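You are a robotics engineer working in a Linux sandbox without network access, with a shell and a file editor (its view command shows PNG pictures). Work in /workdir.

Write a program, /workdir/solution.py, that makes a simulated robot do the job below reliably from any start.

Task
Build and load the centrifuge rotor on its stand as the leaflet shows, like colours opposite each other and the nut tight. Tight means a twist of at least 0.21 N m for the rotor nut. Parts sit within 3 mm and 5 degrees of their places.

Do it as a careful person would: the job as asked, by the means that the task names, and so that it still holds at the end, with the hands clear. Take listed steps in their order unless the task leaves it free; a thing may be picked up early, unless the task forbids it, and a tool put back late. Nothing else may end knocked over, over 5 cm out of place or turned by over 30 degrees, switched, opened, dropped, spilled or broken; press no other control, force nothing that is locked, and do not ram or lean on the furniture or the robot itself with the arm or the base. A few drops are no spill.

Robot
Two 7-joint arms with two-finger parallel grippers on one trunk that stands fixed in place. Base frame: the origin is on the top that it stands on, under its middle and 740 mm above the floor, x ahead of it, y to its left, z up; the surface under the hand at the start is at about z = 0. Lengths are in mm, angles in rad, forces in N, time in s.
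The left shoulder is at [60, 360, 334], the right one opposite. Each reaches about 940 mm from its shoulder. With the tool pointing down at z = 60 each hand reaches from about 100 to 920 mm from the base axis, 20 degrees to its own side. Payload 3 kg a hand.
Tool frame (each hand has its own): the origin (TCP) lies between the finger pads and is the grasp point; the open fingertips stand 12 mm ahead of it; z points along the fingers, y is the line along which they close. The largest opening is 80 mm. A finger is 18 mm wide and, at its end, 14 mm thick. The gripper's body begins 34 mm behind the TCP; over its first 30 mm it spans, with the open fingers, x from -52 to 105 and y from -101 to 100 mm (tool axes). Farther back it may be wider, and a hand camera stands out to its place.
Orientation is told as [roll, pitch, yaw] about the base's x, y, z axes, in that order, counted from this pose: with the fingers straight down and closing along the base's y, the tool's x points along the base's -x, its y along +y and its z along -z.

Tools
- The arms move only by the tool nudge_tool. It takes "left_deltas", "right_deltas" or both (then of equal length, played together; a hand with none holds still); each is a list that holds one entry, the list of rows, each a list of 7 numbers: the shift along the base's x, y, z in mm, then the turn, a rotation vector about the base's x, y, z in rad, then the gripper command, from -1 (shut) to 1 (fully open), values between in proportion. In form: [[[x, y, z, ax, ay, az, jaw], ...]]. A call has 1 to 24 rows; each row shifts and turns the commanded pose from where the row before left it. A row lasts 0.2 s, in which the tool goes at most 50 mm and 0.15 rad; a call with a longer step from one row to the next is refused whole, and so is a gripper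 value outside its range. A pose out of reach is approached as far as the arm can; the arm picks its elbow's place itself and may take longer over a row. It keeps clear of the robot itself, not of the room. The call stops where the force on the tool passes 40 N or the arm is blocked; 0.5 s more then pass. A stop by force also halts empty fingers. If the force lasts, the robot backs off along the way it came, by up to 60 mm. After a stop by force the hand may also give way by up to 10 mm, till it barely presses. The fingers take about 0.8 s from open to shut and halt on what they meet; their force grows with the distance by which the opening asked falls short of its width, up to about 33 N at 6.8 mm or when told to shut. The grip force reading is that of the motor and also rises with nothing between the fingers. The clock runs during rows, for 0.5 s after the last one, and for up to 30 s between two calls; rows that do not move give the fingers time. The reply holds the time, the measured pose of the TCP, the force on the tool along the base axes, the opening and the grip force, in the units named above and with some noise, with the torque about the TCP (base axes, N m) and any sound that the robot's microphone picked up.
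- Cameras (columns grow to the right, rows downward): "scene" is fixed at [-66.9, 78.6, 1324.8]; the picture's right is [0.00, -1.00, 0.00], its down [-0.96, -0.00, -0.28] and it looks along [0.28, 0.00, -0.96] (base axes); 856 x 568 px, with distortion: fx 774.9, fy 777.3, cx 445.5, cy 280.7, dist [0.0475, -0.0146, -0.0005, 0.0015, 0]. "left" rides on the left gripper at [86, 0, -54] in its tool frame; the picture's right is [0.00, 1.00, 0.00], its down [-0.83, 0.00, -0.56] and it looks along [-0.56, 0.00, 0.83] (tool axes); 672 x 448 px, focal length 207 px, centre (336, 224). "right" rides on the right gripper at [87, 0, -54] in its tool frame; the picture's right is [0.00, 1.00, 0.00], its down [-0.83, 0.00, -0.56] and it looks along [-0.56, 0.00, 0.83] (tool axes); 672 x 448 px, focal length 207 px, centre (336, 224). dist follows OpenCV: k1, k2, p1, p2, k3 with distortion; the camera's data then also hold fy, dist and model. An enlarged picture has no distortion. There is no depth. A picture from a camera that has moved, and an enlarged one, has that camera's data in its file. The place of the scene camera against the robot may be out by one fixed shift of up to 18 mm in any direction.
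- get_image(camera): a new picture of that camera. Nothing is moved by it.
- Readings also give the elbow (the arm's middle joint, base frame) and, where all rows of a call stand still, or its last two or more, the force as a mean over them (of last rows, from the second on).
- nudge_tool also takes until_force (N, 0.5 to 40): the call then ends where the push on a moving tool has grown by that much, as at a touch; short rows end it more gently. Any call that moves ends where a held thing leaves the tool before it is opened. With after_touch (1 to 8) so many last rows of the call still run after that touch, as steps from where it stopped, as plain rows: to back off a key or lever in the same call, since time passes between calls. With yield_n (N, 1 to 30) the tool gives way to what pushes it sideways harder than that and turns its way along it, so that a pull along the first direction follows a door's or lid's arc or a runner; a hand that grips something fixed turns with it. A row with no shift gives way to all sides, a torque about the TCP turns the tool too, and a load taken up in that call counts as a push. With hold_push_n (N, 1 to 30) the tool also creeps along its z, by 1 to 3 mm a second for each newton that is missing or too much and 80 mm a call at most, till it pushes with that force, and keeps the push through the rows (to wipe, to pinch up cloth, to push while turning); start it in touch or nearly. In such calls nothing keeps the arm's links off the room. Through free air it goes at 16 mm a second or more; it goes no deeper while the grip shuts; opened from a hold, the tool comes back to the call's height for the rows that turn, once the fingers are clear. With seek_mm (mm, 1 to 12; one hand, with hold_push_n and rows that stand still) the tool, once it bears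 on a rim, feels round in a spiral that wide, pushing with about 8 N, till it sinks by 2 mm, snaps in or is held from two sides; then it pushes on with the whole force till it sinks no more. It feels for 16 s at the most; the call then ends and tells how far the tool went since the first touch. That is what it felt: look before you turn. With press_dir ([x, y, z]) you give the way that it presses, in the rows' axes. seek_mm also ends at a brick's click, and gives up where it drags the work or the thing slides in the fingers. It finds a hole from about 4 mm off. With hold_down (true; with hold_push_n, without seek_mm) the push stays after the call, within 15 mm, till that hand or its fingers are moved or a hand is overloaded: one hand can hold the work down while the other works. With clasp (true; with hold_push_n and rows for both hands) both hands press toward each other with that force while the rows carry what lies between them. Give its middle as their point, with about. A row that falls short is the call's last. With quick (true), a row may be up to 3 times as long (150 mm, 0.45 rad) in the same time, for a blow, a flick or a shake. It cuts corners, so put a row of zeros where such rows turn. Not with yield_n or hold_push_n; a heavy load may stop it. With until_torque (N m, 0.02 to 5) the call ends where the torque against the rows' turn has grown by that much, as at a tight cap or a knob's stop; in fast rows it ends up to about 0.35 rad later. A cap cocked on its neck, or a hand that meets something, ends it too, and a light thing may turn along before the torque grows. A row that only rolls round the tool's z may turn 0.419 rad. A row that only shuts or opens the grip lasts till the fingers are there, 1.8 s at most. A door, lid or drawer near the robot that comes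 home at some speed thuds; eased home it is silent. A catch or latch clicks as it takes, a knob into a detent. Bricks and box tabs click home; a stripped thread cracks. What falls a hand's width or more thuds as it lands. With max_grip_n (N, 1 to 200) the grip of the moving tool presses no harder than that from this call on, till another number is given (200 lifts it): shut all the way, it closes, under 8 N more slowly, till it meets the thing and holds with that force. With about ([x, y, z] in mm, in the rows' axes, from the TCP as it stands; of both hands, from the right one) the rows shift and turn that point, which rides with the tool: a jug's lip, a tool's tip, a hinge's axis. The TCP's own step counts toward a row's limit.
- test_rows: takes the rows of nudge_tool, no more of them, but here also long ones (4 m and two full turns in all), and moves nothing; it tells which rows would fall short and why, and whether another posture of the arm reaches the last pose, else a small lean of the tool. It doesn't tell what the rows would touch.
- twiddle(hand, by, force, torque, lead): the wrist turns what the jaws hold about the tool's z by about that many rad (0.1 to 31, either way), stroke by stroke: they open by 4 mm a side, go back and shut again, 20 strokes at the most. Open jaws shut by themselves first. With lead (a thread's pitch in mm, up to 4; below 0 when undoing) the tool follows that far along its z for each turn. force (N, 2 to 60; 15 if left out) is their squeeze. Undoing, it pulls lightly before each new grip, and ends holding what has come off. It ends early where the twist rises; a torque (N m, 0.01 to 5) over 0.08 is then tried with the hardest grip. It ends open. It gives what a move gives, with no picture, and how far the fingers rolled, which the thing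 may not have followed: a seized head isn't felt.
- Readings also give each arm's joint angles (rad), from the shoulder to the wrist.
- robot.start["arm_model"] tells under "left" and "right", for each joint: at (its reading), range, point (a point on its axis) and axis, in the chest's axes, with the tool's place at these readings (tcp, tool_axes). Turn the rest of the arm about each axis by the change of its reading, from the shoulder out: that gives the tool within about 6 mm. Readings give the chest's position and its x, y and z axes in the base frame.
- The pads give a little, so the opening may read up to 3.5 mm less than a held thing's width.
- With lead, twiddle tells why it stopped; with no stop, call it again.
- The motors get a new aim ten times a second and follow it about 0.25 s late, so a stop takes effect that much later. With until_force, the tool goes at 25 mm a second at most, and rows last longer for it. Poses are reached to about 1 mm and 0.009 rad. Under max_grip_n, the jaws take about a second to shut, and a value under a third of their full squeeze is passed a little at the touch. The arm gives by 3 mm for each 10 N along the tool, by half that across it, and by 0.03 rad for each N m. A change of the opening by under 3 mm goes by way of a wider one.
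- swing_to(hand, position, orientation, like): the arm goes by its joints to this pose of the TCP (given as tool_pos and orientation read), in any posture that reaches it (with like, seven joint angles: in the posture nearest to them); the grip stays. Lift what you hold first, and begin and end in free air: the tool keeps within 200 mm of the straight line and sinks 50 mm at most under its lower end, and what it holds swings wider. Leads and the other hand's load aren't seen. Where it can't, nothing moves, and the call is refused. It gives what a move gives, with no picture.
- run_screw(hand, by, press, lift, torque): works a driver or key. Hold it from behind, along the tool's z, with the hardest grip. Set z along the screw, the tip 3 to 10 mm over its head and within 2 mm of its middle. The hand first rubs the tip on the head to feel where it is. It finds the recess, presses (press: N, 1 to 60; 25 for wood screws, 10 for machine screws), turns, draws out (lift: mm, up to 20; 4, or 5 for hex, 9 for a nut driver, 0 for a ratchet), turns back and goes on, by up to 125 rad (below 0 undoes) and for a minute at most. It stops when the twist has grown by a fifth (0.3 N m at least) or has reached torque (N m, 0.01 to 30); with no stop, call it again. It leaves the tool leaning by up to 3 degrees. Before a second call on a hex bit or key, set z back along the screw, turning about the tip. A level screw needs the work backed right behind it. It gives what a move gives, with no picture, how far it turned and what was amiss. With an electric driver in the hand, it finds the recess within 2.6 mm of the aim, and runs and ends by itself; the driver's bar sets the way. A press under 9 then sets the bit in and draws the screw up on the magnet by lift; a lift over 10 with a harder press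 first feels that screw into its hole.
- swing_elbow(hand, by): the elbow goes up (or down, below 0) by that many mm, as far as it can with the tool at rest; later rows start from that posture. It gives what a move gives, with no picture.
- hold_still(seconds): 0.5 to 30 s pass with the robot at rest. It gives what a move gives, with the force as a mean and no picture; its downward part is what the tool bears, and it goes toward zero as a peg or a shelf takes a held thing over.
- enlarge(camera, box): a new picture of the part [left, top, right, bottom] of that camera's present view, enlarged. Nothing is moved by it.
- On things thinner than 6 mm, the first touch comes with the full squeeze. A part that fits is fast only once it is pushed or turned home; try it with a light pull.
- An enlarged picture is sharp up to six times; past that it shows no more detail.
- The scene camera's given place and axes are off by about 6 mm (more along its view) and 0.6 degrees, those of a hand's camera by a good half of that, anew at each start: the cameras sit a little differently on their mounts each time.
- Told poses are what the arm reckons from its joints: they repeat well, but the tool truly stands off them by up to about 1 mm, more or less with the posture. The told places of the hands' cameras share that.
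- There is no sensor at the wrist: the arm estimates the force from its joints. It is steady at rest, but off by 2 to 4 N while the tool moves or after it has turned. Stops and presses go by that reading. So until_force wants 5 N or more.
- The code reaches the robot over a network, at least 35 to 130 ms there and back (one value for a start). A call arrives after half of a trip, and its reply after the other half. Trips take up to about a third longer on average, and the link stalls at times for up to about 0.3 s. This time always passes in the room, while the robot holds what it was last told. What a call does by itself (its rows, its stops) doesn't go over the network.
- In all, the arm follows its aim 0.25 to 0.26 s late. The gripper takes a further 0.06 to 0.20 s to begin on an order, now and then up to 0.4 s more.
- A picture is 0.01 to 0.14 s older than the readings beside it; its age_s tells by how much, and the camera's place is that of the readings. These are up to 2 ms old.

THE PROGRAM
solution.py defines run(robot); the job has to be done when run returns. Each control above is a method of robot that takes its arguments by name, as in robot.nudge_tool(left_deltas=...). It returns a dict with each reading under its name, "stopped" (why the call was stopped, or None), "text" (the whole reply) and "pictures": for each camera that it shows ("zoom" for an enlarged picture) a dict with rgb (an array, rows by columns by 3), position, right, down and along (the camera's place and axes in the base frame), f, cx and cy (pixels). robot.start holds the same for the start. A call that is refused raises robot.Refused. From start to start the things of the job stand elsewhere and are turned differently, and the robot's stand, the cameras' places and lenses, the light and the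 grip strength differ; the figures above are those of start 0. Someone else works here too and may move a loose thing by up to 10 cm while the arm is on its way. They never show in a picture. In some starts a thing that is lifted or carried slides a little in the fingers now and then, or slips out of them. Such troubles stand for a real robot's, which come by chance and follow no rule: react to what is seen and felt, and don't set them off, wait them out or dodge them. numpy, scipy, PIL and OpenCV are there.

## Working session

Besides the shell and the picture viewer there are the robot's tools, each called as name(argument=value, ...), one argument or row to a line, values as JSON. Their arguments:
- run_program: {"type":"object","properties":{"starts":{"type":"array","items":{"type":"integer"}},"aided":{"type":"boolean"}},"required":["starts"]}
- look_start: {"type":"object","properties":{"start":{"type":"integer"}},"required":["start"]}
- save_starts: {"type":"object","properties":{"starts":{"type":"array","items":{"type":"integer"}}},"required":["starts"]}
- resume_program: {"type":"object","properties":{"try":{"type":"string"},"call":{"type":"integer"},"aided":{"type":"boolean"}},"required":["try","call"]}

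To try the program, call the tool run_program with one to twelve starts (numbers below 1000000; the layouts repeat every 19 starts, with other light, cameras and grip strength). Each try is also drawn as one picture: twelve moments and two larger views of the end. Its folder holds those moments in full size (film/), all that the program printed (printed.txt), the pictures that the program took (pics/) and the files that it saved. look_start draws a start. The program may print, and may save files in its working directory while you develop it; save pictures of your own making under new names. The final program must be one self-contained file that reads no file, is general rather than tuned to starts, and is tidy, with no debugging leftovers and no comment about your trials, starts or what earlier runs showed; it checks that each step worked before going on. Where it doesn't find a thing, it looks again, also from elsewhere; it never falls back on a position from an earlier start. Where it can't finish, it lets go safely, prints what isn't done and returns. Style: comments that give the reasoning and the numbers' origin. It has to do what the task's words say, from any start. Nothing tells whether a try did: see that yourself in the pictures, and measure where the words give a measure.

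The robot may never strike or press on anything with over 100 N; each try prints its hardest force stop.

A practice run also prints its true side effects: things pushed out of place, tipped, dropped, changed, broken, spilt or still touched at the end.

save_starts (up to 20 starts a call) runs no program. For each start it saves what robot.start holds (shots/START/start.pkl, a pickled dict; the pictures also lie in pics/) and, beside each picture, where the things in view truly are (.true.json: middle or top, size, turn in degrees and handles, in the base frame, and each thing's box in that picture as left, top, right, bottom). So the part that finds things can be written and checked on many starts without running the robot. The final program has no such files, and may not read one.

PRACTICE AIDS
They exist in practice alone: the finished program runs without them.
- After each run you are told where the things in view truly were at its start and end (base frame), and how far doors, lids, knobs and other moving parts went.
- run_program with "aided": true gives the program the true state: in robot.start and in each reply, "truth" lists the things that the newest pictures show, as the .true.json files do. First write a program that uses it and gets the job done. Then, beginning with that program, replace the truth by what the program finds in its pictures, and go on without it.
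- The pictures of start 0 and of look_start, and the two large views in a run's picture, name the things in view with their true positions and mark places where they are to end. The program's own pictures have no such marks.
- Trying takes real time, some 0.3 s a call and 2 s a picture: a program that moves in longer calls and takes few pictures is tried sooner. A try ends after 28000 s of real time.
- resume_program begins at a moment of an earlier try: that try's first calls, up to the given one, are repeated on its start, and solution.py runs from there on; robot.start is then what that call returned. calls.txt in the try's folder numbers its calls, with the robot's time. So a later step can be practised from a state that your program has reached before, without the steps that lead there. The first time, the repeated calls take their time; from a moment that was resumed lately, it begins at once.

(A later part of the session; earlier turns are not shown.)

run_program(
  starts=[118,119,120,121,122,126,128,129,130,131],
)

```text
start 118: the program ran to its end; ended at 725 s after 462 calls; force stops 0; side effects: none; picture: runs/052_start118/film.png
truly, at the start (base frame, mm): rotor yoke middle [309.0, 219.0, 14.0], turned 179.0 degrees; clamp washer middle [446.0, 192.0, 4.0], turned -14.0 degrees; rotor bucket middle [279.0, -128.0, 43.0], turned 115.0 degrees; tube adapter middle [211.0, -181.0, 23.0], turned 74.0 degrees; rotor bucket middle [286.0, -265.0, 43.0], turned -139.0 degrees; tube adapter middle [166.0, -117.0, 23.0], turned -173.0 degrees; rotor bucket middle [446.0, -258.0, 43.0], turned -45.0 degrees; tube adapter middle [494.0, 90.0, 23.0], turned 33.0 degrees; rotor bucket middle [218.0, -37.0, 43.0], turned -85.0 degrees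; tube adapter middle [177.0, 98.0, 23.0], turned -28.0 degrees; purple-capped tube middle [484.0, 285.0, 64.0], turned -77.0 degrees; purple-capped tube middle [473.0, 332.0, 64.0], turned -77.0 degrees; rotor nut middle [356.0, 378.0, 8.0], turned -162.0 degrees; tube stand middle [478.0, 308.0, 33.0], turned -77.0 degrees; carton of seals middle [530.0, -345.0, 20.0], turned -90.0 degrees; carton of wipes middle [645.0, -340.0, 38.0], turned -90.0 degrees
truly, at the end (base frame, mm): rotor yoke middle [365.0, 40.0, 114.0], turned -180.0 degrees; clamp washer middle [366.0, 40.0, 132.0], turned -59.0 degrees; rotor bucket middle [366.0, 103.0, 80.0], turned 130.0 degrees; tube adapter middle [366.0, -23.0, 111.0], turned 104.0 degrees; rotor bucket middle [303.0, 40.0, 80.0], turned -110.0 degrees; tube adapter middle [304.0, 40.0, 111.0], turned -127.0 degrees; rotor bucket middle [366.0, -23.0, 80.0], turned -30.0 degrees; tube adapter middle [366.0, 104.0, 111.0], turned 123.0 degrees; rotor bucket middle [428.0, 40.0, 80.0], turned -40.0 degrees; tube adapter middle [429.0, 40.0, 111.0], turned -88.0 degrees; purple-capped tube middle [366.0, 104.0, 103.0], turned -92.0 degrees; purple-capped tube middle [366.0, -24.0, 103.0], turned -122.0 degrees; rotor nut middle [365.0, 40.0, 144.0], turned 145.0 degrees
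The rotor is built and loaded, and its nut is tight.

start 119: the program ran to its end; ended at 843 s after 522 calls; force stops 0; side effects: none; picture: runs/052_start119/film.png
truly, at the start (base frame, mm): rotor yoke middle [233.0, 341.0, 14.0], turned 17.0 degrees; clamp washer middle [363.0, 183.0, 4.0], turned 68.0 degrees; rotor bucket middle [233.0, -201.0, 43.0], turned -10.0 degrees; tube adapter middle [314.0, -269.0, 23.0], turned -98.0 degrees; rotor bucket middle [489.0, -16.0, 43.0], turned 55.0 degrees; tube adapter middle [390.0, -152.0, 23.0], turned -102.0 degrees; rotor bucket middle [468.0, -177.0, 43.0], turned 172.0 degrees; tube adapter middle [246.0, -270.0, 23.0], turned 132.0 degrees; rotor bucket middle [359.0, -398.0, 43.0], turned -129.0 degrees; tube adapter middle [276.0, 124.0, 23.0], turned 126.0 degrees; purple-capped tube middle [413.0, 267.0, 64.0], turned -102.0 degrees; purple-capped tube middle [422.0, 313.0, 64.0], turned -102.0 degrees; rotor nut middle [161.0, 13.0, 8.0], turned 65.0 degrees; carton of wipes middle [645.0, -390.0, 38.0], turned -90.0 degrees; carton of seals middle [530.0, -395.0, 20.0], turned -90.0 degrees; tube stand middle [418.0, 290.0, 33.0], turned -102.0 degrees
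truly, at the end (base frame, mm): rotor yoke middle [365.0, -10.0, 114.0], turned 180.0 degrees; clamp washer middle [365.0, -10.0, 132.0], turned 53.0 degrees; rotor bucket middle [302.0, -9.0, 79.0], turned 20.0 degrees; tube adapter middle [365.0, 53.0, 111.0], turned -98.0 degrees; rotor bucket middle [428.0, -9.0, 80.0], turned 69.0 degrees; tube adapter middle [429.0, -9.0, 111.0], turned -132.0 degrees; rotor bucket middle [365.0, 54.0, 80.0], turned -158.0 degrees; tube adapter middle [365.0, -73.0, 111.0], turned -168.0 degrees; rotor bucket middle [365.0, -73.0, 80.0], turned -115.0 degrees; tube adapter middle [303.0, -9.0, 111.0], turned -159.0 degrees; purple-capped tube middle [365.0, 53.0, 103.0], turned -117.0 degrees; purple-capped tube middle [365.0, -73.0, 103.0], turned -117.0 degrees; rotor nut middle [365.0, -10.0, 144.0], turned 119.0 degrees
Setback at the yoke: things have been moved near the yoke.
The rotor is built and loaded, and its nut is tight.

start 120: the program ran to its end; ended at 751 s after 463 calls; force stops 0; side effects: none; picture: runs/052_start120/film.png
truly, at the start (base frame, mm): rotor yoke middle [348.0, 273.0, 14.0], turned -89.0 degrees; clamp washer middle [359.0, 466.0, 4.0], turned 88.0 degrees; rotor bucket middle [381.0, -76.0, 43.0], turned 20.0 degrees; tube adapter middle [226.0, 90.0, 23.0], turned -155.0 degrees; rotor bucket middle [408.0, -223.0, 43.0], turned -140.0 degrees; tube adapter middle [501.0, 68.0, 23.0], turned 133.0 degrees; rotor bucket middle [252.0, -224.0, 43.0], turned -17.0 degrees; tube adapter middle [304.0, -133.0, 23.0], turned 29.0 degrees; rotor bucket middle [461.0, -52.0, 43.0], turned 40.0 degrees; tube adapter middle [226.0, -7.0, 23.0], turned -166.0 degrees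; purple-capped tube middle [520.0, 372.0, 64.0], turned -91.0 degrees; purple-capped tube middle [520.0, 420.0, 64.0], turned -91.0 degrees; rotor nut middle [132.0, 87.0, 8.0], turned 55.0 degrees; tube stand middle [520.0, 396.0, 33.0], turned -91.0 degrees; leaflet middle [642.0, 95.0, 133.0], turned -90.0 degrees; carton of spares middle [645.0, 540.0, 30.0], turned -90.0 degrees
truly, at the end (base frame, mm): rotor yoke middle [365.0, 90.0, 114.0], turned -90.0 degrees; clamp washer middle [364.0, 90.0, 132.0], turned 29.0 degrees; rotor bucket middle [365.0, 153.0, 80.0], turned 36.0 degrees; tube adapter middle [366.0, 153.0, 111.0], turned -139.0 degrees; rotor bucket middle [365.0, 27.0, 80.0], turned -125.0 degrees; tube adapter middle [428.0, 91.0, 111.0], turned 149.0 degrees; rotor bucket middle [302.0, 89.0, 80.0], turned 13.0 degrees; tube adapter middle [365.0, 27.0, 111.0], turned 44.0 degrees; rotor bucket middle [428.0, 90.0, 80.0], turned 71.0 degrees; tube adapter middle [302.0, 89.0, 111.0], turned 179.0 degrees; purple-capped tube middle [365.0, 153.0, 103.0], turned -60.0 degrees; purple-capped tube middle [366.0, 28.0, 103.0], turned -136.0 degrees; rotor nut middle [365.0, 90.0, 144.0], turned -52.0 degrees
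The rotor is built and loaded, and its nut is tight.

start 121: the program ran to its end; ended at 847 s after 531 calls; force stops 0; side effects: none; picture: runs/052_start121/film.png
truly, at the start (base frame, mm): rotor yoke middle [345.0, 291.0, 14.0], turned 176.0 degrees; clamp washer middle [104.0, 165.0, 4.0], turned 165.0 degrees; rotor bucket middle [480.0, -89.0, 43.0], turned -21.0 degrees; tube adapter middle [274.0, -263.0, 23.0], turned -134.0 degrees; rotor bucket middle [354.0, -366.0, 43.0], turned -50.0 degrees; tube adapter middle [202.0, 34.0, 23.0], turned -111.0 degrees; rotor bucket middle [151.0, -243.0, 43.0], turned 74.0 degrees; tube adapter middle [433.0, -331.0, 23.0], turned 72.0 degrees; rotor bucket middle [290.0, -188.0, 43.0], turned 137.0 degrees; tube adapter middle [417.0, -260.0, 23.0], turned -9.0 degrees; purple-capped tube middle [479.0, 277.0, 64.0], turned -92.0 degrees; purple-capped tube middle [481.0, 325.0, 64.0], turned -92.0 degrees; rotor nut middle [546.0, 244.0, 8.0], turned -121.0 degrees; leaflet middle [641.0, -23.0, 133.0], turned -92.0 degrees; carton of wipes middle [645.0, -390.0, 38.0], turned -90.0 degrees; carton of seals middle [530.0, -395.0, 20.0], turned -90.0 degrees
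truly, at the end (base frame, mm): rotor yoke middle [366.0, -10.0, 114.0], turned 180.0 degrees; clamp washer middle [365.0, -10.0, 132.0], turned 105.0 degrees; rotor bucket middle [429.0, -9.0, 80.0], turned -94.0 degrees; tube adapter middle [366.0, 53.0, 111.0], turned -90.0 degrees; rotor bucket middle [366.0, -73.0, 80.0], turned -34.0 degrees; tube adapter middle [429.0, -8.0, 111.0], turned -96.0 degrees; rotor bucket middle [304.0, -10.0, 80.0], turned 149.0 degrees; tube adapter middle [366.0, -73.0, 111.0], turned 148.0 degrees; rotor bucket middle [366.0, 53.0, 80.0], turned 152.0 degrees; tube adapter middle [304.0, -10.0, 111.0], turned 5.0 degrees; purple-capped tube middle [365.0, 52.0, 103.0], turned -93.0 degrees; purple-capped tube middle [365.0, -74.0, 103.0], turned -152.0 degrees; rotor nut middle [365.0, -10.0, 144.0], turned 114.0 degrees
The rotor is built and loaded, and its nut is tight.

start 122: the program ran to its end; ended at 790 s after 469 calls; force stops 0; side effects: none; picture: runs/052_start122/film.png
truly, at the start (base frame, mm): rotor yoke middle [213.0, 330.0, 14.0], turned 2.0 degrees; clamp washer middle [316.0, -247.0, 4.0], turned -72.0 degrees; rotor bucket middle [228.0, -310.0, 43.0], turned 100.0 degrees; tube adapter middle [87.0, -141.0, 23.0], turned 119.0 degrees; rotor bucket middle [446.0, -160.0, 43.0], turned -171.0 degrees; tube adapter middle [220.0, 85.0, 23.0], turned 172.0 degrees; rotor bucket middle [426.0, -312.0, 43.0], turned 40.0 degrees; tube adapter middle [201.0, -163.0, 23.0], turned 13.0 degrees; rotor bucket middle [284.0, -161.0, 43.0], turned -101.0 degrees; tube adapter middle [495.0, -79.0, 23.0], turned 11.0 degrees; purple-capped tube middle [365.0, 195.0, 64.0], turned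 -92.0 degrees; purple-capped tube middle [367.0, 243.0, 64.0], turned -92.0 degrees; rotor nut middle [545.0, 259.0, 8.0], turned 64.0 degrees; carton of seals middle [530.0, -395.0, 20.0], turned -90.0 degrees; carton of wipes middle [645.0, -390.0, 38.0], turned -90.0 degrees; tube stand middle [366.0, 219.0, 33.0], turned -92.0 degrees
truly, at the end (base frame, mm): rotor yoke middle [364.0, -9.0, 114.0], turned -1.0 degrees; clamp washer middle [364.0, -10.0, 132.0], turned 151.0 degrees; rotor bucket middle [302.0, -9.0, 80.0], turned -171.0 degrees; tube adapter middle [364.0, -73.0, 111.0], turned 28.0 degrees; rotor bucket middle [427.0, -10.0, 80.0], turned -142.0 degrees; tube adapter middle [302.0, -8.0, 111.0], turned -144.0 degrees; rotor bucket middle [363.0, -73.0, 80.0], turned 40.0 degrees; tube adapter middle [366.0, 54.0, 111.0], turned 43.0 degrees; rotor bucket middle [366.0, 54.0, 80.0], turned -72.0 degrees; tube adapter middle [427.0, -10.0, 111.0], turned -80.0 degrees; purple-capped tube middle [367.0, 54.0, 103.0], turned -93.0 degrees; purple-capped tube middle [364.0, -73.0, 103.0], turned -108.0 degrees; rotor nut middle [364.0, -10.0, 144.0], turned -3.0 degrees
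The rotor is built and loaded, and its nut is tight.

start 126: the program ran to its end; ended at 743 s after 470 calls; force stops 0; side effects: none; picture: runs/052_start126/film.png
truly, at the start (base frame, mm): rotor yoke middle [237.0, 309.0, 14.0], turned -162.0 degrees; clamp washer middle [399.0, 167.0, 4.0], turned 157.0 degrees; tube adapter middle [420.0, -222.0, 23.0], turned -137.0 degrees; rotor bucket middle [229.0, 28.0, 43.0], turned -90.0 degrees; tube adapter middle [322.0, -249.0, 23.0], turned 126.0 degrees; rotor bucket middle [553.0, -305.0, 43.0], turned -119.0 degrees; tube adapter middle [194.0, -326.0, 23.0], turned 100.0 degrees; rotor bucket middle [314.0, -317.0, 43.0], turned -85.0 degrees; tube adapter middle [339.0, -383.0, 23.0], turned -20.0 degrees; purple-capped tube middle [445.0, 254.0, 64.0], turned -93.0 degrees; purple-capped tube middle [448.0, 302.0, 64.0], turned -93.0 degrees; leaflet middle [634.0, -32.0, 133.0], turned -85.0 degrees; carton of seals middle [530.0, -445.0, 20.0], turned -90.0 degrees; carton of wipes middle [645.0, -440.0, 38.0], turned -90.0 degrees; rotor stand middle [365.0, -60.0, 73.0], turned -90.0 degrees; tube stand middle [447.0, 278.0, 33.0], turned -93.0 degrees
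truly, at the end (base frame, mm): rotor yoke middle [365.0, -60.0, 114.0], turned 90.0 degrees; clamp washer middle [364.0, -60.0, 132.0], turned 156.0 degrees; rotor bucket middle [364.0, 3.0, 80.0], turned -55.0 degrees; tube adapter middle [364.0, 3.0, 111.0], turned -168.0 degrees; rotor bucket middle [428.0, -59.0, 80.0], turned -119.0 degrees; tube adapter middle [428.0, -60.0, 111.0], turned 141.0 degrees; rotor bucket middle [365.0, -123.0, 80.0], turned -69.0 degrees; tube adapter middle [365.0, -123.0, 111.0], turned 24.0 degrees; rotor bucket middle [301.0, -61.0, 80.0], turned -55.0 degrees; tube adapter middle [300.0, -61.0, 111.0], turned -5.0 degrees; purple-capped tube middle [365.0, 2.0, 103.0], turned -94.0 degrees; purple-capped tube middle [365.0, -122.0, 103.0], turned -108.0 degrees; rotor nut middle [365.0, -60.0, 144.0], turned -146.0 degrees
The rotor is built and loaded, and its nut is tight.

start 128: the program ran to its end; ended at 891 s after 562 calls; force stops 0; side effects: none; picture: runs/052_start128/film.png
truly, at the start (base frame, mm): rotor yoke middle [347.0, 210.0, 14.0], turned -83.0 degrees; clamp washer middle [458.0, -128.0, 4.0], turned 113.0 degrees; rotor bucket middle [312.0, -170.0, 43.0], turned -63.0 degrees; tube adapter middle [483.0, -17.0, 23.0], turned 130.0 degrees; rotor bucket middle [310.0, -273.0, 43.0], turned 139.0 degrees; tube adapter middle [385.0, -157.0, 23.0], turned 9.0 degrees; rotor bucket middle [419.0, -393.0, 43.0], turned -128.0 degrees; tube adapter middle [278.0, -425.0, 23.0], turned 147.0 degrees; rotor bucket middle [106.0, -54.0, 43.0], turned 52.0 degrees; tube adapter middle [262.0, -347.0, 23.0], turned 109.0 degrees; purple-capped tube middle [553.0, 278.0, 64.0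], turned -72.0 degrees; purple-capped tube middle [538.0, 323.0, 64.0], turned -72.0 degrees; rotor nut middle [153.0, 258.0, 8.0], turned 13.0 degrees; carton of seals middle [530.0, -395.0, 20.0], turned -90.0 degrees; leaflet middle [634.0, -4.0, 133.0], turned -91.0 degrees; carton of wipes middle [645.0, -390.0, 38.0], turned -90.0 degrees
truly, at the end (base frame, mm): rotor yoke middle [364.0, -9.0, 114.0], turned -90.0 degrees; clamp washer middle [365.0, -9.0, 132.0], turned 22.0 degrees; rotor bucket middle [428.0, -10.0, 80.0], turned -34.0 degrees; tube adapter middle [365.0, 53.0, 111.0], turned 176.0 degrees; rotor bucket middle [302.0, -9.0, 79.0], turned 169.0 degrees; tube adapter middle [428.0, -10.0, 111.0], turned -82.0 degrees; rotor bucket middle [364.0, -72.0, 80.0], turned -84.0 degrees; tube adapter middle [365.0, -73.0, 111.0], turned 41.0 degrees; rotor bucket middle [365.0, 54.0, 80.0], turned 6.0 degrees; tube adapter middle [302.0, -10.0, 111.0], turned -131.0 degrees; purple-capped tube middle [366.0, 53.0, 103.0], turned -72.0 degrees; purple-capped tube middle [365.0, -73.0, 103.0], turned -133.0 degrees; rotor nut middle [365.0, -10.0, 144.0], turned 157.0 degrees
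Setback at the yoke: the yoke has slipped out of the fingers.
The rotor is built and loaded, and its nut is tight.

start 129: the program ran to its end; ended at 788 s after 495 calls; force stops 0; side effects: none; picture: runs/052_start129/film.png
truly, at the start (base frame, mm): rotor yoke middle [305.0, 163.0, 14.0], turned -90.0 degrees; clamp washer middle [86.0, 16.0, 4.0], turned 13.0 degrees; rotor bucket middle [80.0, -135.0, 43.0], turned 157.0 degrees; tube adapter middle [268.0, -167.0, 23.0], turned -161.0 degrees; rotor bucket middle [268.0, -382.0, 43.0], turned -124.0 degrees; tube adapter middle [159.0, -83.0, 23.0], turned 38.0 degrees; rotor bucket middle [364.0, -169.0, 43.0], turned -142.0 degrees; tube adapter middle [312.0, -274.0, 23.0], turned -161.0 degrees; rotor bucket middle [495.0, -237.0, 43.0], turned -86.0 degrees; tube adapter middle [202.0, -224.0, 23.0], turned -42.0 degrees; purple-capped tube middle [392.0, 294.0, 64.0], turned -98.0 degrees; purple-capped tube middle [398.0, 342.0, 64.0], turned -98.0 degrees; rotor nut middle [138.0, 118.0, 8.0], turned 125.0 degrees; leaflet middle [579.0, 34.0, 133.0], turned -90.0 degrees; carton of wipes middle [595.0, -390.0, 38.0], turned -90.0 degrees; carton of seals middle [480.0, -395.0, 20.0], turned -90.0 degrees
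truly, at the end (base frame, mm): rotor yoke middle [315.0, -10.0, 114.0], turned -90.0 degrees; clamp washer middle [315.0, -10.0, 132.0], turned 25.0 degrees; rotor bucket middle [314.0, 53.0, 80.0], turned 8.0 degrees; tube adapter middle [315.0, 53.0, 111.0], turned -130.0 degrees; rotor bucket middle [315.0, -73.0, 80.0], turned 150.0 degrees; tube adapter middle [379.0, -11.0, 111.0], turned 173.0 degrees; rotor bucket middle [379.0, -11.0, 80.0], turned -151.0 degrees; tube adapter middle [315.0, -73.0, 111.0], turned -146.0 degrees; rotor bucket middle [251.0, -10.0, 80.0], turned -56.0 degrees; tube adapter middle [252.0, -11.0, 111.0], turned 18.0 degrees; purple-capped tube middle [316.0, 54.0, 103.0], turned -99.0 degrees; purple-capped tube middle [316.0, -73.0, 103.0], turned -113.0 degrees; rotor nut middle [315.0, -10.0, 144.0], turned 119.0 degrees
The rotor is built and loaded, and its nut is tight.

start 130: the program ran to its end; ended at 889 s after 558 calls; force stops 0; side effects: none; picture: runs/052_start130/film.png
truly, at the start (base frame, mm): rotor yoke middle [302.0, 271.0, 14.0], turned -86.0 degrees; clamp washer middle [130.0, 237.0, 4.0], turned -59.0 degrees; rotor bucket middle [445.0, 175.0, 43.0], turned -23.0 degrees; tube adapter middle [363.0, -126.0, 23.0], turned 7.0 degrees; rotor bucket middle [305.0, -44.0, 43.0], turned 63.0 degrees; tube adapter middle [120.0, 104.0, 23.0], turned 1.0 degrees; rotor bucket middle [173.0, -15.0, 43.0], turned -26.0 degrees; tube adapter middle [90.0, -45.0, 23.0], turned -66.0 degrees; rotor bucket middle [274.0, -265.0, 43.0], turned -20.0 degrees; tube adapter middle [26.0, -126.0, 23.0], turned -143.0 degrees; purple-capped tube middle [519.0, 327.0, 64.0], turned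 -117.0 degrees; purple-capped tube middle [541.0, 370.0, 64.0], turned -117.0 degrees; rotor nut middle [448.0, 432.0, 8.0], turned 88.0 degrees; tube stand middle [530.0, 348.0, 33.0], turned -117.0 degrees; leaflet middle [595.0, 69.0, 133.0], turned -88.0 degrees; carton of spares middle [595.0, 540.0, 30.0], turned -90.0 degrees
truly, at the end (base frame, mm): rotor yoke middle [316.0, 90.0, 114.0], turned -90.0 degrees; clamp washer middle [316.0, 90.0, 132.0], turned -29.0 degrees; rotor bucket middle [380.0, 90.0, 80.0], turned 67.0 degrees; tube adapter middle [316.0, 153.0, 111.0], turned 22.0 degrees; rotor bucket middle [316.0, 153.0, 80.0], turned 78.0 degrees; tube adapter middle [379.0, 90.0, 111.0], turned -180.0 degrees; rotor bucket middle [253.0, 90.0, 80.0], turned -41.0 degrees; tube adapter middle [316.0, 26.0, 111.0], turned -96.0 degrees; rotor bucket middle [316.0, 26.0, 80.0], turned -20.0 degrees; tube adapter middle [253.0, 91.0, 111.0], turned 143.0 degrees; purple-capped tube middle [314.0, 153.0, 103.0], turned -87.0 degrees; purple-capped tube middle [316.0, 27.0, 103.0], turned -162.0 degrees; rotor nut middle [315.0, 90.0, 144.0], turned 33.0 degrees
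Setback at the yoke: things have been moved near the yoke.
The rotor is built and loaded, and its nut is tight.

start 131: the program ran to its end; ended at 782 s after 493 calls; force stops 0; side effects: none; picture: runs/052_start131/film.png
truly, at the start (base frame, mm): rotor yoke middle [366.0, 168.0, 14.0], turned -88.0 degrees; clamp washer middle [234.0, 19.0, 4.0], turned 100.0 degrees; rotor bucket middle [442.0, -150.0, 43.0], turned -64.0 degrees; tube adapter middle [479.0, -228.0, 23.0], turned -1.0 degrees; rotor bucket middle [198.0, -235.0, 43.0], turned -133.0 degrees; tube adapter middle [465.0, -300.0, 23.0], turned -65.0 degrees; rotor bucket middle [327.0, -278.0, 43.0], turned -175.0 degrees; tube adapter middle [541.0, -264.0, 23.0], turned -41.0 degrees; rotor bucket middle [265.0, -153.0, 43.0], turned -29.0 degrees; tube adapter middle [148.0, 83.0, 23.0], turned 127.0 degrees; purple-capped tube middle [515.0, 242.0, 64.0], turned -84.0 degrees; purple-capped tube middle [510.0, 290.0, 64.0], turned -84.0 degrees; rotor nut middle [206.0, 316.0, 8.0], turned -59.0 degrees; tube stand middle [512.0, 266.0, 33.0], turned -84.0 degrees; leaflet middle [642.0, -7.0, 133.0], turned -91.0 degrees; carton of seals middle [530.0, -395.0, 20.0], turned -90.0 degrees
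truly, at the end (base frame, mm): rotor yoke middle [365.0, -10.0, 114.0], turned -90.0 degrees; clamp washer middle [365.0, -10.0, 132.0], turned 100.0 degrees; rotor bucket middle [429.0, -10.0, 80.0], turned -21.0 degrees; tube adapter middle [366.0, 53.0, 111.0], turned 0.0 degrees; rotor bucket middle [302.0, -10.0, 80.0], turned -58.0 degrees; tube adapter middle [430.0, -10.0, 111.0], turned -4.0 degrees; rotor bucket middle [365.0, -74.0, 80.0], turned -176.0 degrees; tube adapter middle [365.0, -74.0, 111.0], turned 4.0 degrees; rotor bucket middle [366.0, 53.0, 80.0], turned 0.0 degrees; tube adapter middle [302.0, -11.0, 111.0], turned 7.0 degrees; purple-capped tube middle [365.0, 53.0, 103.0], turned -114.0 degrees; purple-capped tube middle [365.0, -73.0, 103.0], turned -137.0 degrees; rotor nut middle [365.0, -10.0, 144.0], turned 47.0 degrees
The rotor is built and loaded, and its nut is tight.
```

```bash
cd /workdir && python3 dev/sumr.py runs/052_start118 runs/052_start119 runs/052_start120 runs/052_start121 runs/052_start122 | cut -c1-520
```

```text
== runs/052_start118
 {NOTE reach left [235.0, 110.0, 300.0] True [0.48, -0.84, 0.46, 2.82, 0.38, 1.14,} {lay_out NOTE [365.15, 39.87, 0.0] 0.06 cpu 0.0} l-90/0 l-60/0 l-135/0 r-255/0
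[98] 0 yoke    c80 r60/0 13:.63 14:.49 15:.56 grip(0.0 -0.1 t0.12) 16:.57 17:.57
[146] 1 washer  c103 r-270/0 18:.66 19:.38 20:.48 grip(0.0 -0.2 t0.4) 21:.59 <touch> <touch> <sank> 22:.66
[174] 2 nut     c127 l-15/0 23:.77 24:.72 25:.74 grip(0.0 0.1 t0.32) 26:.63 27:.76 28:.76 29:.78 30:.79 31:.8 32:.76 33:.8 <TQ11> 34:.75 35:.77 36:.78 37:.77 38:.78 39:.78 <TQ8> 40:.77 <TQ3> 41:.79 42:.66
[434] 3 bucket  c241 l-90/0 43:.72 44:.73 45:.74 grip(0.0 -0.0 t0.16) 46:.65 47:.79
[461] 4 bucket  c261 l-60/0 48:.7 49:.62 50:.64 grip(0.0 0.0 t0.11) 51:.67 52:.76
[490] 5 bucket  c283 l-75/0 53:.83 54:.66 55:.67 grip(0.0 -0.2 t0.11) 56:.64 <touch> 57:.73
[516] 6 bucket  c304 l-60/0 58:.78 59:.76 60:.76 grip(0.0 0.2 t0.11) 61:.66 62:.84
[542] 7 red ada c325 l-135/0 63:.79 64:.62 65:.66 grip(0.0 0.2 t0.26) 66:.69 67:.81
[567] 8 red ada c345 l-75/0 68:.78 69:.71 70:.72 grip(0.0 -0.0 t0.21) 71:.83 72:.88
[591] 9 green a c366 r-255/0 73:.74 74:.64 75:.65 grip(0.0 0.4 t0.4) 76:.67 77:.79
[620] 10 green  c389 l-90/0 78:.76 79:.61 80:.68 grip(0.0 -0.5 t0.56) 81:.72 <touch> <touch> <sank> 82:.82
[654] 11 tube   c414 r75/0 83:.62 84:.66 85:.81 grip(0.0 -0.9 t0.11) 86:.8 87:.83
[685] 12 tube   c436 l-0/0 88:.73 89:.76 90:.8 grip(0.0 -0.2 t0.29) 91:.87 92:.89 !! The rotor is built and loaded, and its nut is tight.
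== runs/052_start119
 {NOTE reach left [235.0, 110.0, 300.0] True [0.48, -0.84, 0.47, 2.82, 0.38, 1.14,} {lay_out NOTE [364.97, -10.05, 0.0] 0.01 cpu 0.0} r30/0 r30/0 r75/0 r-30/0
[98] 0 yoke    c79 r-165/0 {strangers [('yoke', [282.0, 411.0, 0.0])]} !! Setback at the yoke: things have been moved near the yoke. 13:.74 r30/0 r30/0 r75/0 r-30/0
[189] 0 yoke    c132 l-225/0 14:.72 15:.58 16:.6 grip(0.0 0.2 t0.26) 17:.68 18:.62
[255] 1 washer  c160 r60/0 19:.75 20:.53 21:.53 grip(0.0 0.6 t0.26) 22:.65 23:.74
[286] 2 nut     c184 l-135/0 24:.81 25:.73 26:.75 grip(0.0 0.0 t0.11) 27:.69 <touch> grip36.3 28:.78 29:.76 30:.79 31:.8 32:.8 33:.78 34:.79 35:.79 36:.76 37:.82 38:.82 39:.82 <TQ19> 40:.77 <TQ3> 41:.8 <TQ8> 42:.79 {NOTE reach left [365.0, -10.0, 196.0] True [0.43, 0.01, 0.45, 2.45, -0.01, 0.68,} 43:.67
[540] 3 bucket  c297 r30/0 44:.76 45:.66 46:.68 grip(0.0 -0.1 t0.16) 47:.66 48:.77
[570] 4 bucket  c319 r30/0 49:.73 50:.68 51:.71 grip(0.0 -0.1 t0.0) 52:.67 53:.79
[596] 5 bucket  c340 l-75/0 54:.72 55:.69 56:.69 grip(0.0 0.3 t0.36) 57:.67 <touch> 58:.75
[627] 6 bucket  c362 r30/0 59:.79 60:.65 61:.65 grip(0.0 0.1 t0.13) 62:.66 63:.71
[662] 7 red ada c386 l-45/0 64:.84 65:.61 66:.65 grip(0.0 -0.3 t0.16) 67:.74 68:.83
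[694] 8 red ada c411 l-120/0 69:.85 70:.71 71:.72 grip(0.0 0.3 t0.11) 72:.84 73:.9
[720] 9 green a c432 r75/0 74:.83 75:.67 76:.68 grip(0.0 0.1 t0.4) 77:.78 <touch> 78:.83
[749] 10 green  c455 r-30/0 79:.8 80:.62 81:.67 grip(0.0 -0.2 t0.26) 82:.75 83:.79
[777] 11 tube   c476 r60/0 84:.8 85:.88 86:.91 grip(0.0 -0.1 t0.26) 87:.86 88:.8
[806] 12 tube   c497 r60/0 89:.81 90:.79 91:.84 grip(0.0 0.1 t0.32) 92:.82 93:.82 !! The rotor is built and loaded, and its nut is tight.
== runs/052_start120
 {NOTE reach left [235.0, 110.0, 300.0] True [0.48, -0.84, 0.46, 2.82, 0.38, 1.13,} {lay_out NOTE [364.76, 90.53, 0.0] 0.02 cpu 0.0} r15/0 r45/0 r45/13 r30/13 r60/0
[103] 0 yoke    c79 r60/0 13:.73 14:.59 15:.61 grip(0.0 0.2 t0.16) 16:.69 17:.64
[152] 1 washer  c102 l15/0 18:.75 19:.44 20:.54 grip(0.0 0.2 t0.21) 21:.64 <touch> <touch> <sank> 22:.71
[199] 2 nut     c132 r-135/0 23:.77 24:.78 25:.8 grip(0.0 0.3 t0.0) 26:.67 27:.71 28:.7 29:.76 30:.76 31:.74 32:.74 33:.74 34:.76 35:.76 36:.76 37:.75 38:.75 39:.74 <TQ3> 40:.78 41:.67
[456] 3 bucket  c246 r15/0 42:.81 43:.7 44:.74 grip(0.0 -0.2 t0.33) 45:.7 <touch> 46:.77
[483] 4 bucket  c265 r45/0 47:.81 48:.75 49:.76 grip(0.0 0.0 t0.26) 50:.68 51:.81
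[510] 5 bucket  c286 l-75/0 52:.72 53:.63 54:.64 grip(0.0 0.2 t0.0) 55:.62 <touch> 56:.72
[543] 6 bucket  c308 l-60/0 57:.8 58:.71 59:.71 grip(0.0 0.4 t0.41) 60:.59 61:.82
[570] 7 red ada c329 r45/13 62:.76 63:.62 64:.78 grip(-0.1 -0.3 t12.8) 65:.78 66:.85
[601] 8 red ada c352 l-60/0 67:.79 68:.66 69:.66 grip(0.0 0.6 t0.33) 70:.81 71:.87
[631] 9 green a c374 r30/13 72:.82 73:.72 74:.73 grip(-0.1 0.3 t13.0) 75:.8 76:.86
[657] 10 green  c395 r60/0 77:.81 78:.7 79:.7 grip(0.0 0.3 t0.0) 80:.76 81:.79
[682] 11 tube   c416 l-60/0 82:.72 83:.65 84:.77 grip(0.0 -0.0 t0.11) 85:.83 86:.81
[715] 12 tube   c438 l0/0 87:.7 88:.72 89:.76 grip(0.0 0.1 t0.31) 90:.88 91:.85 !! The rotor is built and loaded, and its nut is tight.
== runs/052_start121
 {NOTE reach left [235.0, 110.0, 300.0] True [0.48, -0.85, 0.47, 2.82, 0.38, 1.14,} {lay_out NOTE [365.39, -10.08, 0.0] -0.11 cpu 0.0} r-240/0 l-60/0 r15/0
[99] 0 yoke    c79 r45/0 13:.68 14:.52 15:.58 grip(0.0 0.1 t0.42) 16:.6 17:.58
[147] 1 washer  c103 r-255/0 18:.73 19:.44 20:.5 grip(0.0 0.2 t0.23) 21:.62 <touch> 22:.69
[187] 2 nut     c131 l-75/13 23:.76 24:.7 25:.75 grip(-0.2 4.0 t12.1) <touch> {put_down [230.0, 174.0, 0.0] cpu 2.28} r75/0 26:.83 27:.66 28:.69 grip(0.0 0.2 t0.23) 29:.63 <touch> <TQ15> grip34.5 30:.68 <TQ20> 31:.77 <TQ17> 32:.74 <TQ13> 33:.68 <TQ15> 34:.68 <TQ15> 35:.7 <TQ9> 36:.71 <TQ14> 37:.66 <TQ14> 38:.66 <TQ18> 39:.74 <TQ11> 40:.67 <TQ14> 41:.69 <TQ12> 42:.72 <TQ14> 43:.65 <TQ14> 44:.7 <TQ11> 45:.71 <TQ9> 46:.71 <TQ18> 47:.73 <TQ17> 48:.69 <TQ13> 49:.73 <TQ21> 50:.76 <TQ12> 51:.75 <TQ15> 52:.67 <TQ5> 53:.75 
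[533] 3 bucket  c302 r-240/0 55:.67 56:.67 57:.67 grip(0.0 0.4 t0.23) 58:.64 <touch> 59:.76
[560] 4 bucket  c322 l-60/0 60:.72 61:.59 62:.64 grip(0.0 0.2 t0.24) 63:.65 <touch> 64:.75
[595] 5 bucket  c345 l-120/26 65:.5 66:.57 67:.65 grip(0.1 0.3 t26.0) 68:.59 <touch> 69:.66
[627] 6 bucket  c367 l-75/0 70:.7 71:.53 72:.67 grip(0.0 -0.1 t0.4) 73:.59 74:.83
[661] 7 red ada c391 l-90/0 75:.73 76:.53 77:.61 grip(0.0 0.5 t0.21) 78:.71 <touch> 79:.76
[689] 8 red ada c414 r-30/0 80:.79 81:.59 82:.63 grip(0.0 1.2 t0.11) 83:.72 <touch> 84:.77
[717] 9 green a c437 r15/0 85:.75 86:.61 87:.66 grip(0.0 -0.3 t0.54) 88:.74 89:.82
[742] 10 green  c458 l-60/0 90:.69 91:.58 92:.65 grip(0.0 0.3 t0.33) 93:.7 94:.8
[772] 11 tube   c481 r60/0 95:.69 96:.82 97:.89 grip(0.0 0.3 t0.41) 98:.83 99:.85
[806] 12 tube   c504 l-0/0 100:.71 101:.61 102:.67 grip(0.0 0.3 t0.0) 103:.82 104:.85 !! The rotor is built and loaded, and its nut is tight.
== runs/052_start122
 {NOTE reach left [235.0, 110.0, 300.0] True [0.48, -0.84, 0.47, 2.82, 0.38, 1.14,} {lay_out NOTE [364.83, -9.43, 0.0] 0.24 cpu 0.0} r15/0 l-75/0 r-225/0 r-0/0
[102] 0 yoke    c79 r-165/26 13:.57 14:.48 15:.48 grip(-0.1 -0.1 t25.9) 16:.37 17:.51
[159] 1 washer  c105 l-270/0 18:.75 19:.57 20:.58 grip(0.0 0.6 t0.37) 21:.69 22:.74
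[202] 2 nut     c130 l-15/0 23:.82 24:.7 25:.77 grip(0.0 0.1 t0.11) 26:.69 27:.76 28:.78 29:.79 30:.79 31:.81 32:.79 33:.81 34:.79 35:.81 36:.83 37:.8 38:.8 39:.8 40:.79 <TQ9> 41:.78 {NOTE reach left [365.0, -9.0, 196.0] True [0.4, 0.01, 0.48, 2.45, -0.01, 0.68, -} 42:.7 {lay_out NOTE [364.26, -8.89, 0.0] -0.82 cpu 0.0}
[468] 3 bucket  c241 r15/0 43:.71 44:.54 45:.57 grip(0.0 -0.0 t0.24) 46:.59 47:.68
[500] 4 bucket  c263 l-75/0 48:.79 49:.64 50:.63 grip(0.0 0.5 t0.16) 51:.7 <touch> 52:.79
[533] 5 bucket  c286 l-135/0 53:.83 54:.69 55:.7 grip(0.0 0.1 t0.23) 56:.7 57:.79
[566] 6 bucket  c309 l-60/0 58:.84 59:.72 60:.74 grip(0.0 -0.2 t0.23) 61:.65 <touch> 62:.86
[595] 7 red ada c330 l-75/0 63:.84 64:.65 65:.68 grip(-0.0 0.2 t0.11) 66:.78 67:.85
[622] 8 red ada c352 l45/0 68:.79 69:.71 70:.72 grip(-0.0 0.4 t0.42) 71:.84 72:.89
[664] 9 green a c377 r-225/0 73:.74 74:.62 75:.63 grip(0.0 0.1 t0.31) 76:.67 <touch> 77:.76
[696] 10 green  c400 r-0/0 78:.78 79:.6 80:.61 grip(0.0 0.1 t0.16) 81:.64 82:.71
[723] 11 tube   c421 r60/0 83:.64 84:.82 85:.86 grip(0.0 -0.1 t0.0) 86:.79 87:.81
[752] 12 tube   c443 r60/0 88:.65 89:.76 90:.77 grip(0.0 0.2 t0.31) 91:.75 <touch> 92:.78 !! The rotor is built and loaded, and its nut is tight.
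```

```bash
cd /workdir && python3 dev/sumr.py runs/052_start126 runs/052_start128 runs/052_start129 runs/052_start130 runs/052_start131 | cut -c1-520; ls runs/052_start118/film; cat runs/052_start118/printed.txt
```

```text
== runs/052_start126
 {NOTE reach left [235.0, 110.0, 300.0] True [0.48, -0.84, 0.46, 2.82, 0.38, 1.13,} {NOTE reach left [365.0, -58.0, 250.0] True [0.43, 0.02, 0.51, 2.28, -0.01, 0.85,} {lay_out NOTE [365.25, -59.97, 0.0] -0.11 cpu 0.0} r-0/0 l-15/0 l-60/0
[99] 0 yoke    c79 r-210/0 13:.62 14:.41 15:.49 grip(0.0 -0.2 t0.32) 16:.51 <touch> 17:.48
[154] 1 washer  c105 r45/0 18:.62 19:.4 20:.43 grip(0.0 -0.1 t0.41) 21:.49 <touch> 22:.64
[183] 2 nut     c129 r75/0 23:.72 24:.64 25:.67 grip(0.0 -0.0 t0.26) 26:.57 <touch> grip39.7 27:.64 28:.7 29:.69 30:.69 31:.72 32:.72 33:.71 34:.71 35:.74 36:.66 37:.75 38:.67 <TQ18> 39:.7 <TQ3> 40:.69 <TQ2> 41:.75 42:.56
[428] 3 bucket  c241 r75/0 43:.62 44:.59 45:.61 grip(0.0 0.0 t0.16) 46:.53 <touch> 47:.65
[454] 4 bucket  c261 l-90/0 48:.78 49:.66 50:.67 grip(0.0 -0.2 t0.31) 51:.67 <touch> 52:.79
[496] 5 bucket  c288 l-75/0 53:.83 54:.69 55:.69 grip(0.0 0.4 t0.31) 56:.68 57:.74
[526] 6 bucket  c310 r-0/0 58:.67 59:.5 60:.54 grip(0.0 0.1 t0.0) 61:.55 <touch> 62:.57
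[557] 7 red ada c333 l-15/0 63:.83 64:.61 65:.63 grip(0.0 0.2 t0.4) 66:.74 67:.84
[587] 8 red ada c358 l-165/37 68:.8 69:.68 70:.7 grip(0.1 0.1 t37.1) 71:.68 72:.73
[613] 9 green a c379 l-60/0 73:.81 74:.72 75:.71 grip(0.0 0.2 t0.26) 76:.81 77:.89
[642] 10 green  c401 l-60/0 78:.81 79:.67 80:.69 grip(0.0 -0.8 t0.31) 81:.73 82:.86
[672] 11 tube   c423 r60/0 83:.69 84:.82 85:.83 grip(-0.0 -0.2 t0.31) 86:.73 87:.71
[705] 12 tube   c445 r60/0 88:.71 89:.71 90:.71 grip(0.0 -0.3 t0.23) 91:.69 92:.67 !! The rotor is built and loaded, and its nut is tight.
== runs/052_start128
 {NOTE reach left [235.0, 110.0, 300.0] True [0.48, -0.84, 0.46, 2.82, 0.38, 1.14,} {lay_out NOTE [364.91, -9.89, 0.0] -0.1 cpu 0.0} l-75/0 NONE r30/0 r30/0 13:.81 14:.76 15:.76 grip(-0.1 0.4 t0.13) <touch> {put_down [437.0, -267.0, 0.0] cpu 0.42} r-225/0
[136] 0 yoke    c97 r60/0 16:.68 !! Setback at the yoke: the yoke has slipped out of the fingers. 17:.74 l-75/0 r-225/0
[209] 0 yoke    c152 r90/0 18:.71 19:.54 20:.57 grip(0.0 -0.1 t0.26) 21:.64 22:.63
[250] 1 washer  c173 r-210/0 23:.73 24:.51 25:.54 grip(0.0 0.3 t0.41) 26:.64 <touch> 27:.72
[278] 2 nut     c194 r-225/26 28:.87 29:.82 30:.91 grip(-1.3 0.9 t26.2) <touch> {put_down [230.0, 165.0, 0.0] cpu 1.3} r75/0 31:.88 32:.67 33:.71 grip(0.0 0.2 t0.42) 34:.62 35:.76 36:.75 37:.8 38:.79 39:.76 40:.77 41:.77 42:.79 43:.79 44:.78 45:.8 46:.78 <TQ23> 47:.76 <TQ3> 48:.82 <TQ13> 49:.8 50:.65
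[575] 3 bucket  c331 l-75/0 51:.78 52:.72 53:.72 grip(0.0 0.4 t0.21) 54:.7 55:.79
[607] 4 bucket  c353 r-255/0 56:.75 57:.69 58:.69 grip(0.0 0.6 t0.37) 59:.68 60:.79
[643] 5 bucket  c376 l-75/0 61:.78 62:.61 63:.65 grip(0.0 0.1 t0.31) 64:.69 <touch> 65:.74
[673] 6 bucket  c398 r-0/0 66:.77 67:.64 68:.65 grip(0.0 0.2 t0.11) 69:.66 70:.71
[706] 7 red ada c422 l-60/0 71:.83 72:.66 73:.67 grip(0.0 0.0 t0.26) 74:.71 75:.83
[736] 8 red ada c447 r-210/0 76:.8 77:.61 78:.63 grip(0.0 2.4 t0.29) 79:.73 <touch> 80:.78
[773] 9 green a c474 r-225/0 81:.8 82:.67 83:.68 grip(0.0 0.1 t0.13) 84:.74 85:.84
[799] 10 green  c494 l-165/0 86:.85 87:.7 88:.7 grip(0.0 0.6 t0.21) 89:.73 90:.83
[831] 11 tube   c518 l-45/0 91:.77 92:.78 93:.86 grip(0.0 -0.1 t0.31) 94:.83 95:.84
[856] 12 tube   c538 l-0/0 96:.75 97:.59 98:.69 grip(0.0 0.3 t0.49) 99:.88 100:.91 !! The rotor is built and loaded, and its nut is tight.
== runs/052_start129
 {NOTE reach left [235.0, 110.0, 300.0] True [0.48, -0.84, 0.47, 2.82, 0.38, 1.14,} {lay_out NOTE [315.41, -10.08, 0.0] -0.11 cpu 0.0} l-30/0 l-75/0 l-180/0
[97] 0 yoke    c79 r60/0 13:.63 14:.48 15:.49 grip(0.0 -0.0 t0.06) 16:.52 17:.52
[146] 1 washer  c103 r-135/26 18:.61 19:.52 20:.7 grip(-2.2 1.6 t25.5) {put_down [230.0, 183.0, 0.0] cpu 0.73} r75/0 21:.68 22:.46 23:.48 grip(0.0 -0.1 t0.4) 24:.55 <touch> 25:.68
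[214] 2 nut     c149 r-255/0 26:.76 27:.63 28:.73 grip(0.0 0.4 t0.21) 29:.53 <touch> grip29.6 30:.68 31:.73 32:.7 33:.72 34:.76 35:.74 36:.74 <TQ22> 37:.69 38:.74 39:.71 40:.74 41:.72 <TQ22> 42:.74 <TQ5> 43:.75 <TQ2> 44:.77 45:.55
[472] 3 bucket  c261 l-30/0 46:.83 47:.71 48:.71 grip(0.0 0.6 t0.33) 49:.7 50:.81
[505] 4 bucket  c284 r-150/0 51:.78 52:.62 53:.63 grip(0.0 0.3 t0.11) 54:.59 55:.68
[546] 5 bucket  c312 r15/0 56:.7 57:.6 58:.6 grip(0.0 0.1 t0.29) 59:.54 <touch> 60:.61
[572] 6 bucket  c332 r-225/0 61:.73 62:.53 63:.55 grip(0.0 -0.0 t0.11) 64:.59 <touch> 65:.59
[607] 7 red ada c355 l-75/0 66:.79 67:.67 68:.69 grip(0.0 0.4 t0.29) 69:.78 70:.85
[639] 8 red ada c380 l-75/0 71:.81 72:.72 73:.75 grip(0.0 0.4 t0.24) 74:.85 75:.91
[665] 9 green a c403 l-180/0 76:.8 77:.75 78:.75 grip(0.0 0.1 t0.23) 79:.79 <touch> 80:.86
[693] 10 green  c424 l-105/0 81:.77 82:.69 83:.72 grip(0.0 0.2 t0.29) 84:.77 85:.86
[716] 11 tube   c445 r60/0 86:.58 87:.76 88:.79 grip(0.0 -0.2 t0.21) 89:.75 90:.74
[748] 12 tube   c467 r60/0 91:.64 92:.73 93:.78 grip(0.0 -0.0 t0.4) 94:.7 95:.68 !! The rotor is built and loaded, and its nut is tight.
== runs/052_start130
 {NOTE reach left [235.0, 110.0, 300.0] True [0.48, -0.84, 0.46, 2.82, 0.38, 1.14,} {lay_out NOTE [315.32, 89.83, 0.0] 0.04 cpu 0.0} r60/0 l-120/0 l-60/0 r-150/0
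[101] 0 yoke    c79 r75/0 13:.05 !! Setback at the yoke: things have been moved near the yoke. 14:.73 r60/0 l-120/0 l-60/0 r-135/0
[190] 0 yoke    c132 r-255/0 15:.69 16:.55 17:.56 grip(0.0 0.5 t0.21) 18:.61 19:.62
[241] 1 washer  c154 r-255/26 20:.76 21:.57 22:.71 grip(-1.7 1.5 t25.8) <touch> {put_down [230.0, 282.0, 0.0] cpu 1.43} r-225/0 {route right 4 cpu 0.42} 23:.74 24:.5 25:.55 grip(0.0 -0.2 t0.21) 26:.66 <touch> 27:.73
[315] 2 nut     c206 l-15/0 28:.81 29:.72 30:.77 grip(0.0 -0.1 t0.06) 31:.68 <touch> grip36.0 32:.76 33:.79 34:.76 35:.82 36:.82 37:.78 38:.8 39:.79 40:.76 41:.79 42:.77 43:.81 <TQ20> 44:.8 <TQ3> 45:.8 <TQ7> 46:.78 47:.68
[574] 3 bucket  c320 l-120/0 48:.75 49:.74 50:.75 grip(0.0 0.1 t0.56) 51:.68 52:.85
[601] 4 bucket  c340 l-60/0 53:.8 54:.64 55:.65 grip(0.0 -0.0 t0.06) 56:.72 57:.79
[627] 5 bucket  c361 r60/0 58:.75 59:.67 60:.69 grip(0.0 0.2 t0.0) 61:.67 62:.74
[662] 6 bucket  c387 l-60/0 63:.79 64:.73 65:.74 grip(0.0 0.3 t0.33) 66:.66 67:.84
[694] 7 red ada c411 l-60/0 68:.85 69:.66 70:.67 grip(0.0 0.3 t0.0) 71:.72 72:.83
[718] 8 red ada c431 l-30/37 73:.85 74:.83 75:.84 grip(-0.2 0.2 t36.7) 76:.85 <touch> 77:.89
[745] 9 green a c454 r-135/0 78:.8 79:.69 80:.71 grip(0.0 0.4 t0.13) 81:.68 82:.85
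[783] 10 green  c479 r-240/0 83:.82 84:.58 85:.63 grip(0.0 -0.2 t0.32) 86:.75 <touch> 87:.74
[823] 11 tube   c507 l-75/0 88:.86 89:.82 90:.88 grip(0.0 -0.1 t0.21) 91:.86 <touch> 92:.83
[855] 12 tube   c530 l-15/0 93:.79 94:.69 95:.78 grip(0.0 -0.1 t0.11) 96:.9 97:.91 !! The rotor is built and loaded, and its nut is tight.
== runs/052_start131
 {NOTE reach left [235.0, 110.0, 300.0] True [0.48, -0.84, 0.47, 2.82, 0.38, 1.13,} {lay_out NOTE [364.36, -9.92, 0.0] -0.01 cpu 0.0} l-15/0 l-75/0
[97] 0 yoke    c79 r60/0 13:.71 14:.52 15:.61 grip(-0.0 4.6 t0.0) 16:.67 17:.64
[144] 1 washer  c102 l-60/0 18:.77 19:.38 20:.58 grip(-0.6 0.3 t0.41) 21:.68 22:.78
[176] 2 nut     c127 r-180/26 23:.87 24:.84 25:.92 grip(-1.3 1.7 t25.9) <touch> {put_down [248.0, 174.0, 0.0] cpu 1.07} r75/0 26:.84 27:.76 28:.75 grip(0.0 -0.0 t0.11) 29:.68 30:.75 31:.75 32:.78 33:.76 34:.74 35:.76 36:.8 37:.79 38:.73 39:.77 40:.76 41:.77 <TQ20> 42:.73 <TQ3> 43:.78 <TQ3> 44:.77 45:.67
[469] 3 bucket  c263 r0/0 46:.8 47:.67 48:.72 grip(0.0 -0.5 t0.0) 49:.72 <touch> 50:.79
[496] 4 bucket  c282 l-75/0 51:.78 52:.69 53:.7 grip(0.0 0.1 t0.26) 54:.69 <touch> 55:.81
[527] 5 bucket  c305 l-120/0 56:.79 57:.65 58:.67 grip(0.0 -0.1 t0.53) 59:.67 60:.8
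[554] 6 bucket  c326 l-60/0 61:.83 62:.73 63:.75 grip(0.0 -0.1 t0.31) 64:.68 <touch> 65:.85
[582] 7 red ada c348 l-45/0 66:.8 67:.67 68:.7 grip(0.0 0.1 t0.37) 69:.77 70:.85
[606] 8 red ada c369 l-105/0 71:.82 72:.74 73:.76 grip(0.0 0.2 t0.16) 74:.87 75:.9
[636] 9 green a c393 r-15/0 76:.81 77:.68 78:.71 grip(0.0 -0.0 t0.26) 79:.77 <touch> 80:.85
[667] 10 green  c416 r-195/0 81:.79 82:.65 83:.66 grip(0.0 -0.2 t0.11) 84:.75 <touch> 85:.81
[713] 11 tube   c446 r90/0 86:.85 87:.88 88:.93 grip(0.0 0.2 t0.37) 89:.86 90:.92
[741] 12 tube   c467 l-15/0 91:.8 92:.69 93:.76 grip(0.0 -0.2 t0.26) 94:.91 95:.92 !! The rotor is built and loaded, and its nut is tight.
00_0s.png
01_22s.png
02_61s.png
03_86s.png
04_129s.png
05_163s.png
06_231s.png
07_299s.png
08_376s.png
09_467s.png
10_638s.png
11_725s.png
The rotor is built and loaded, and its nut is tight.
```

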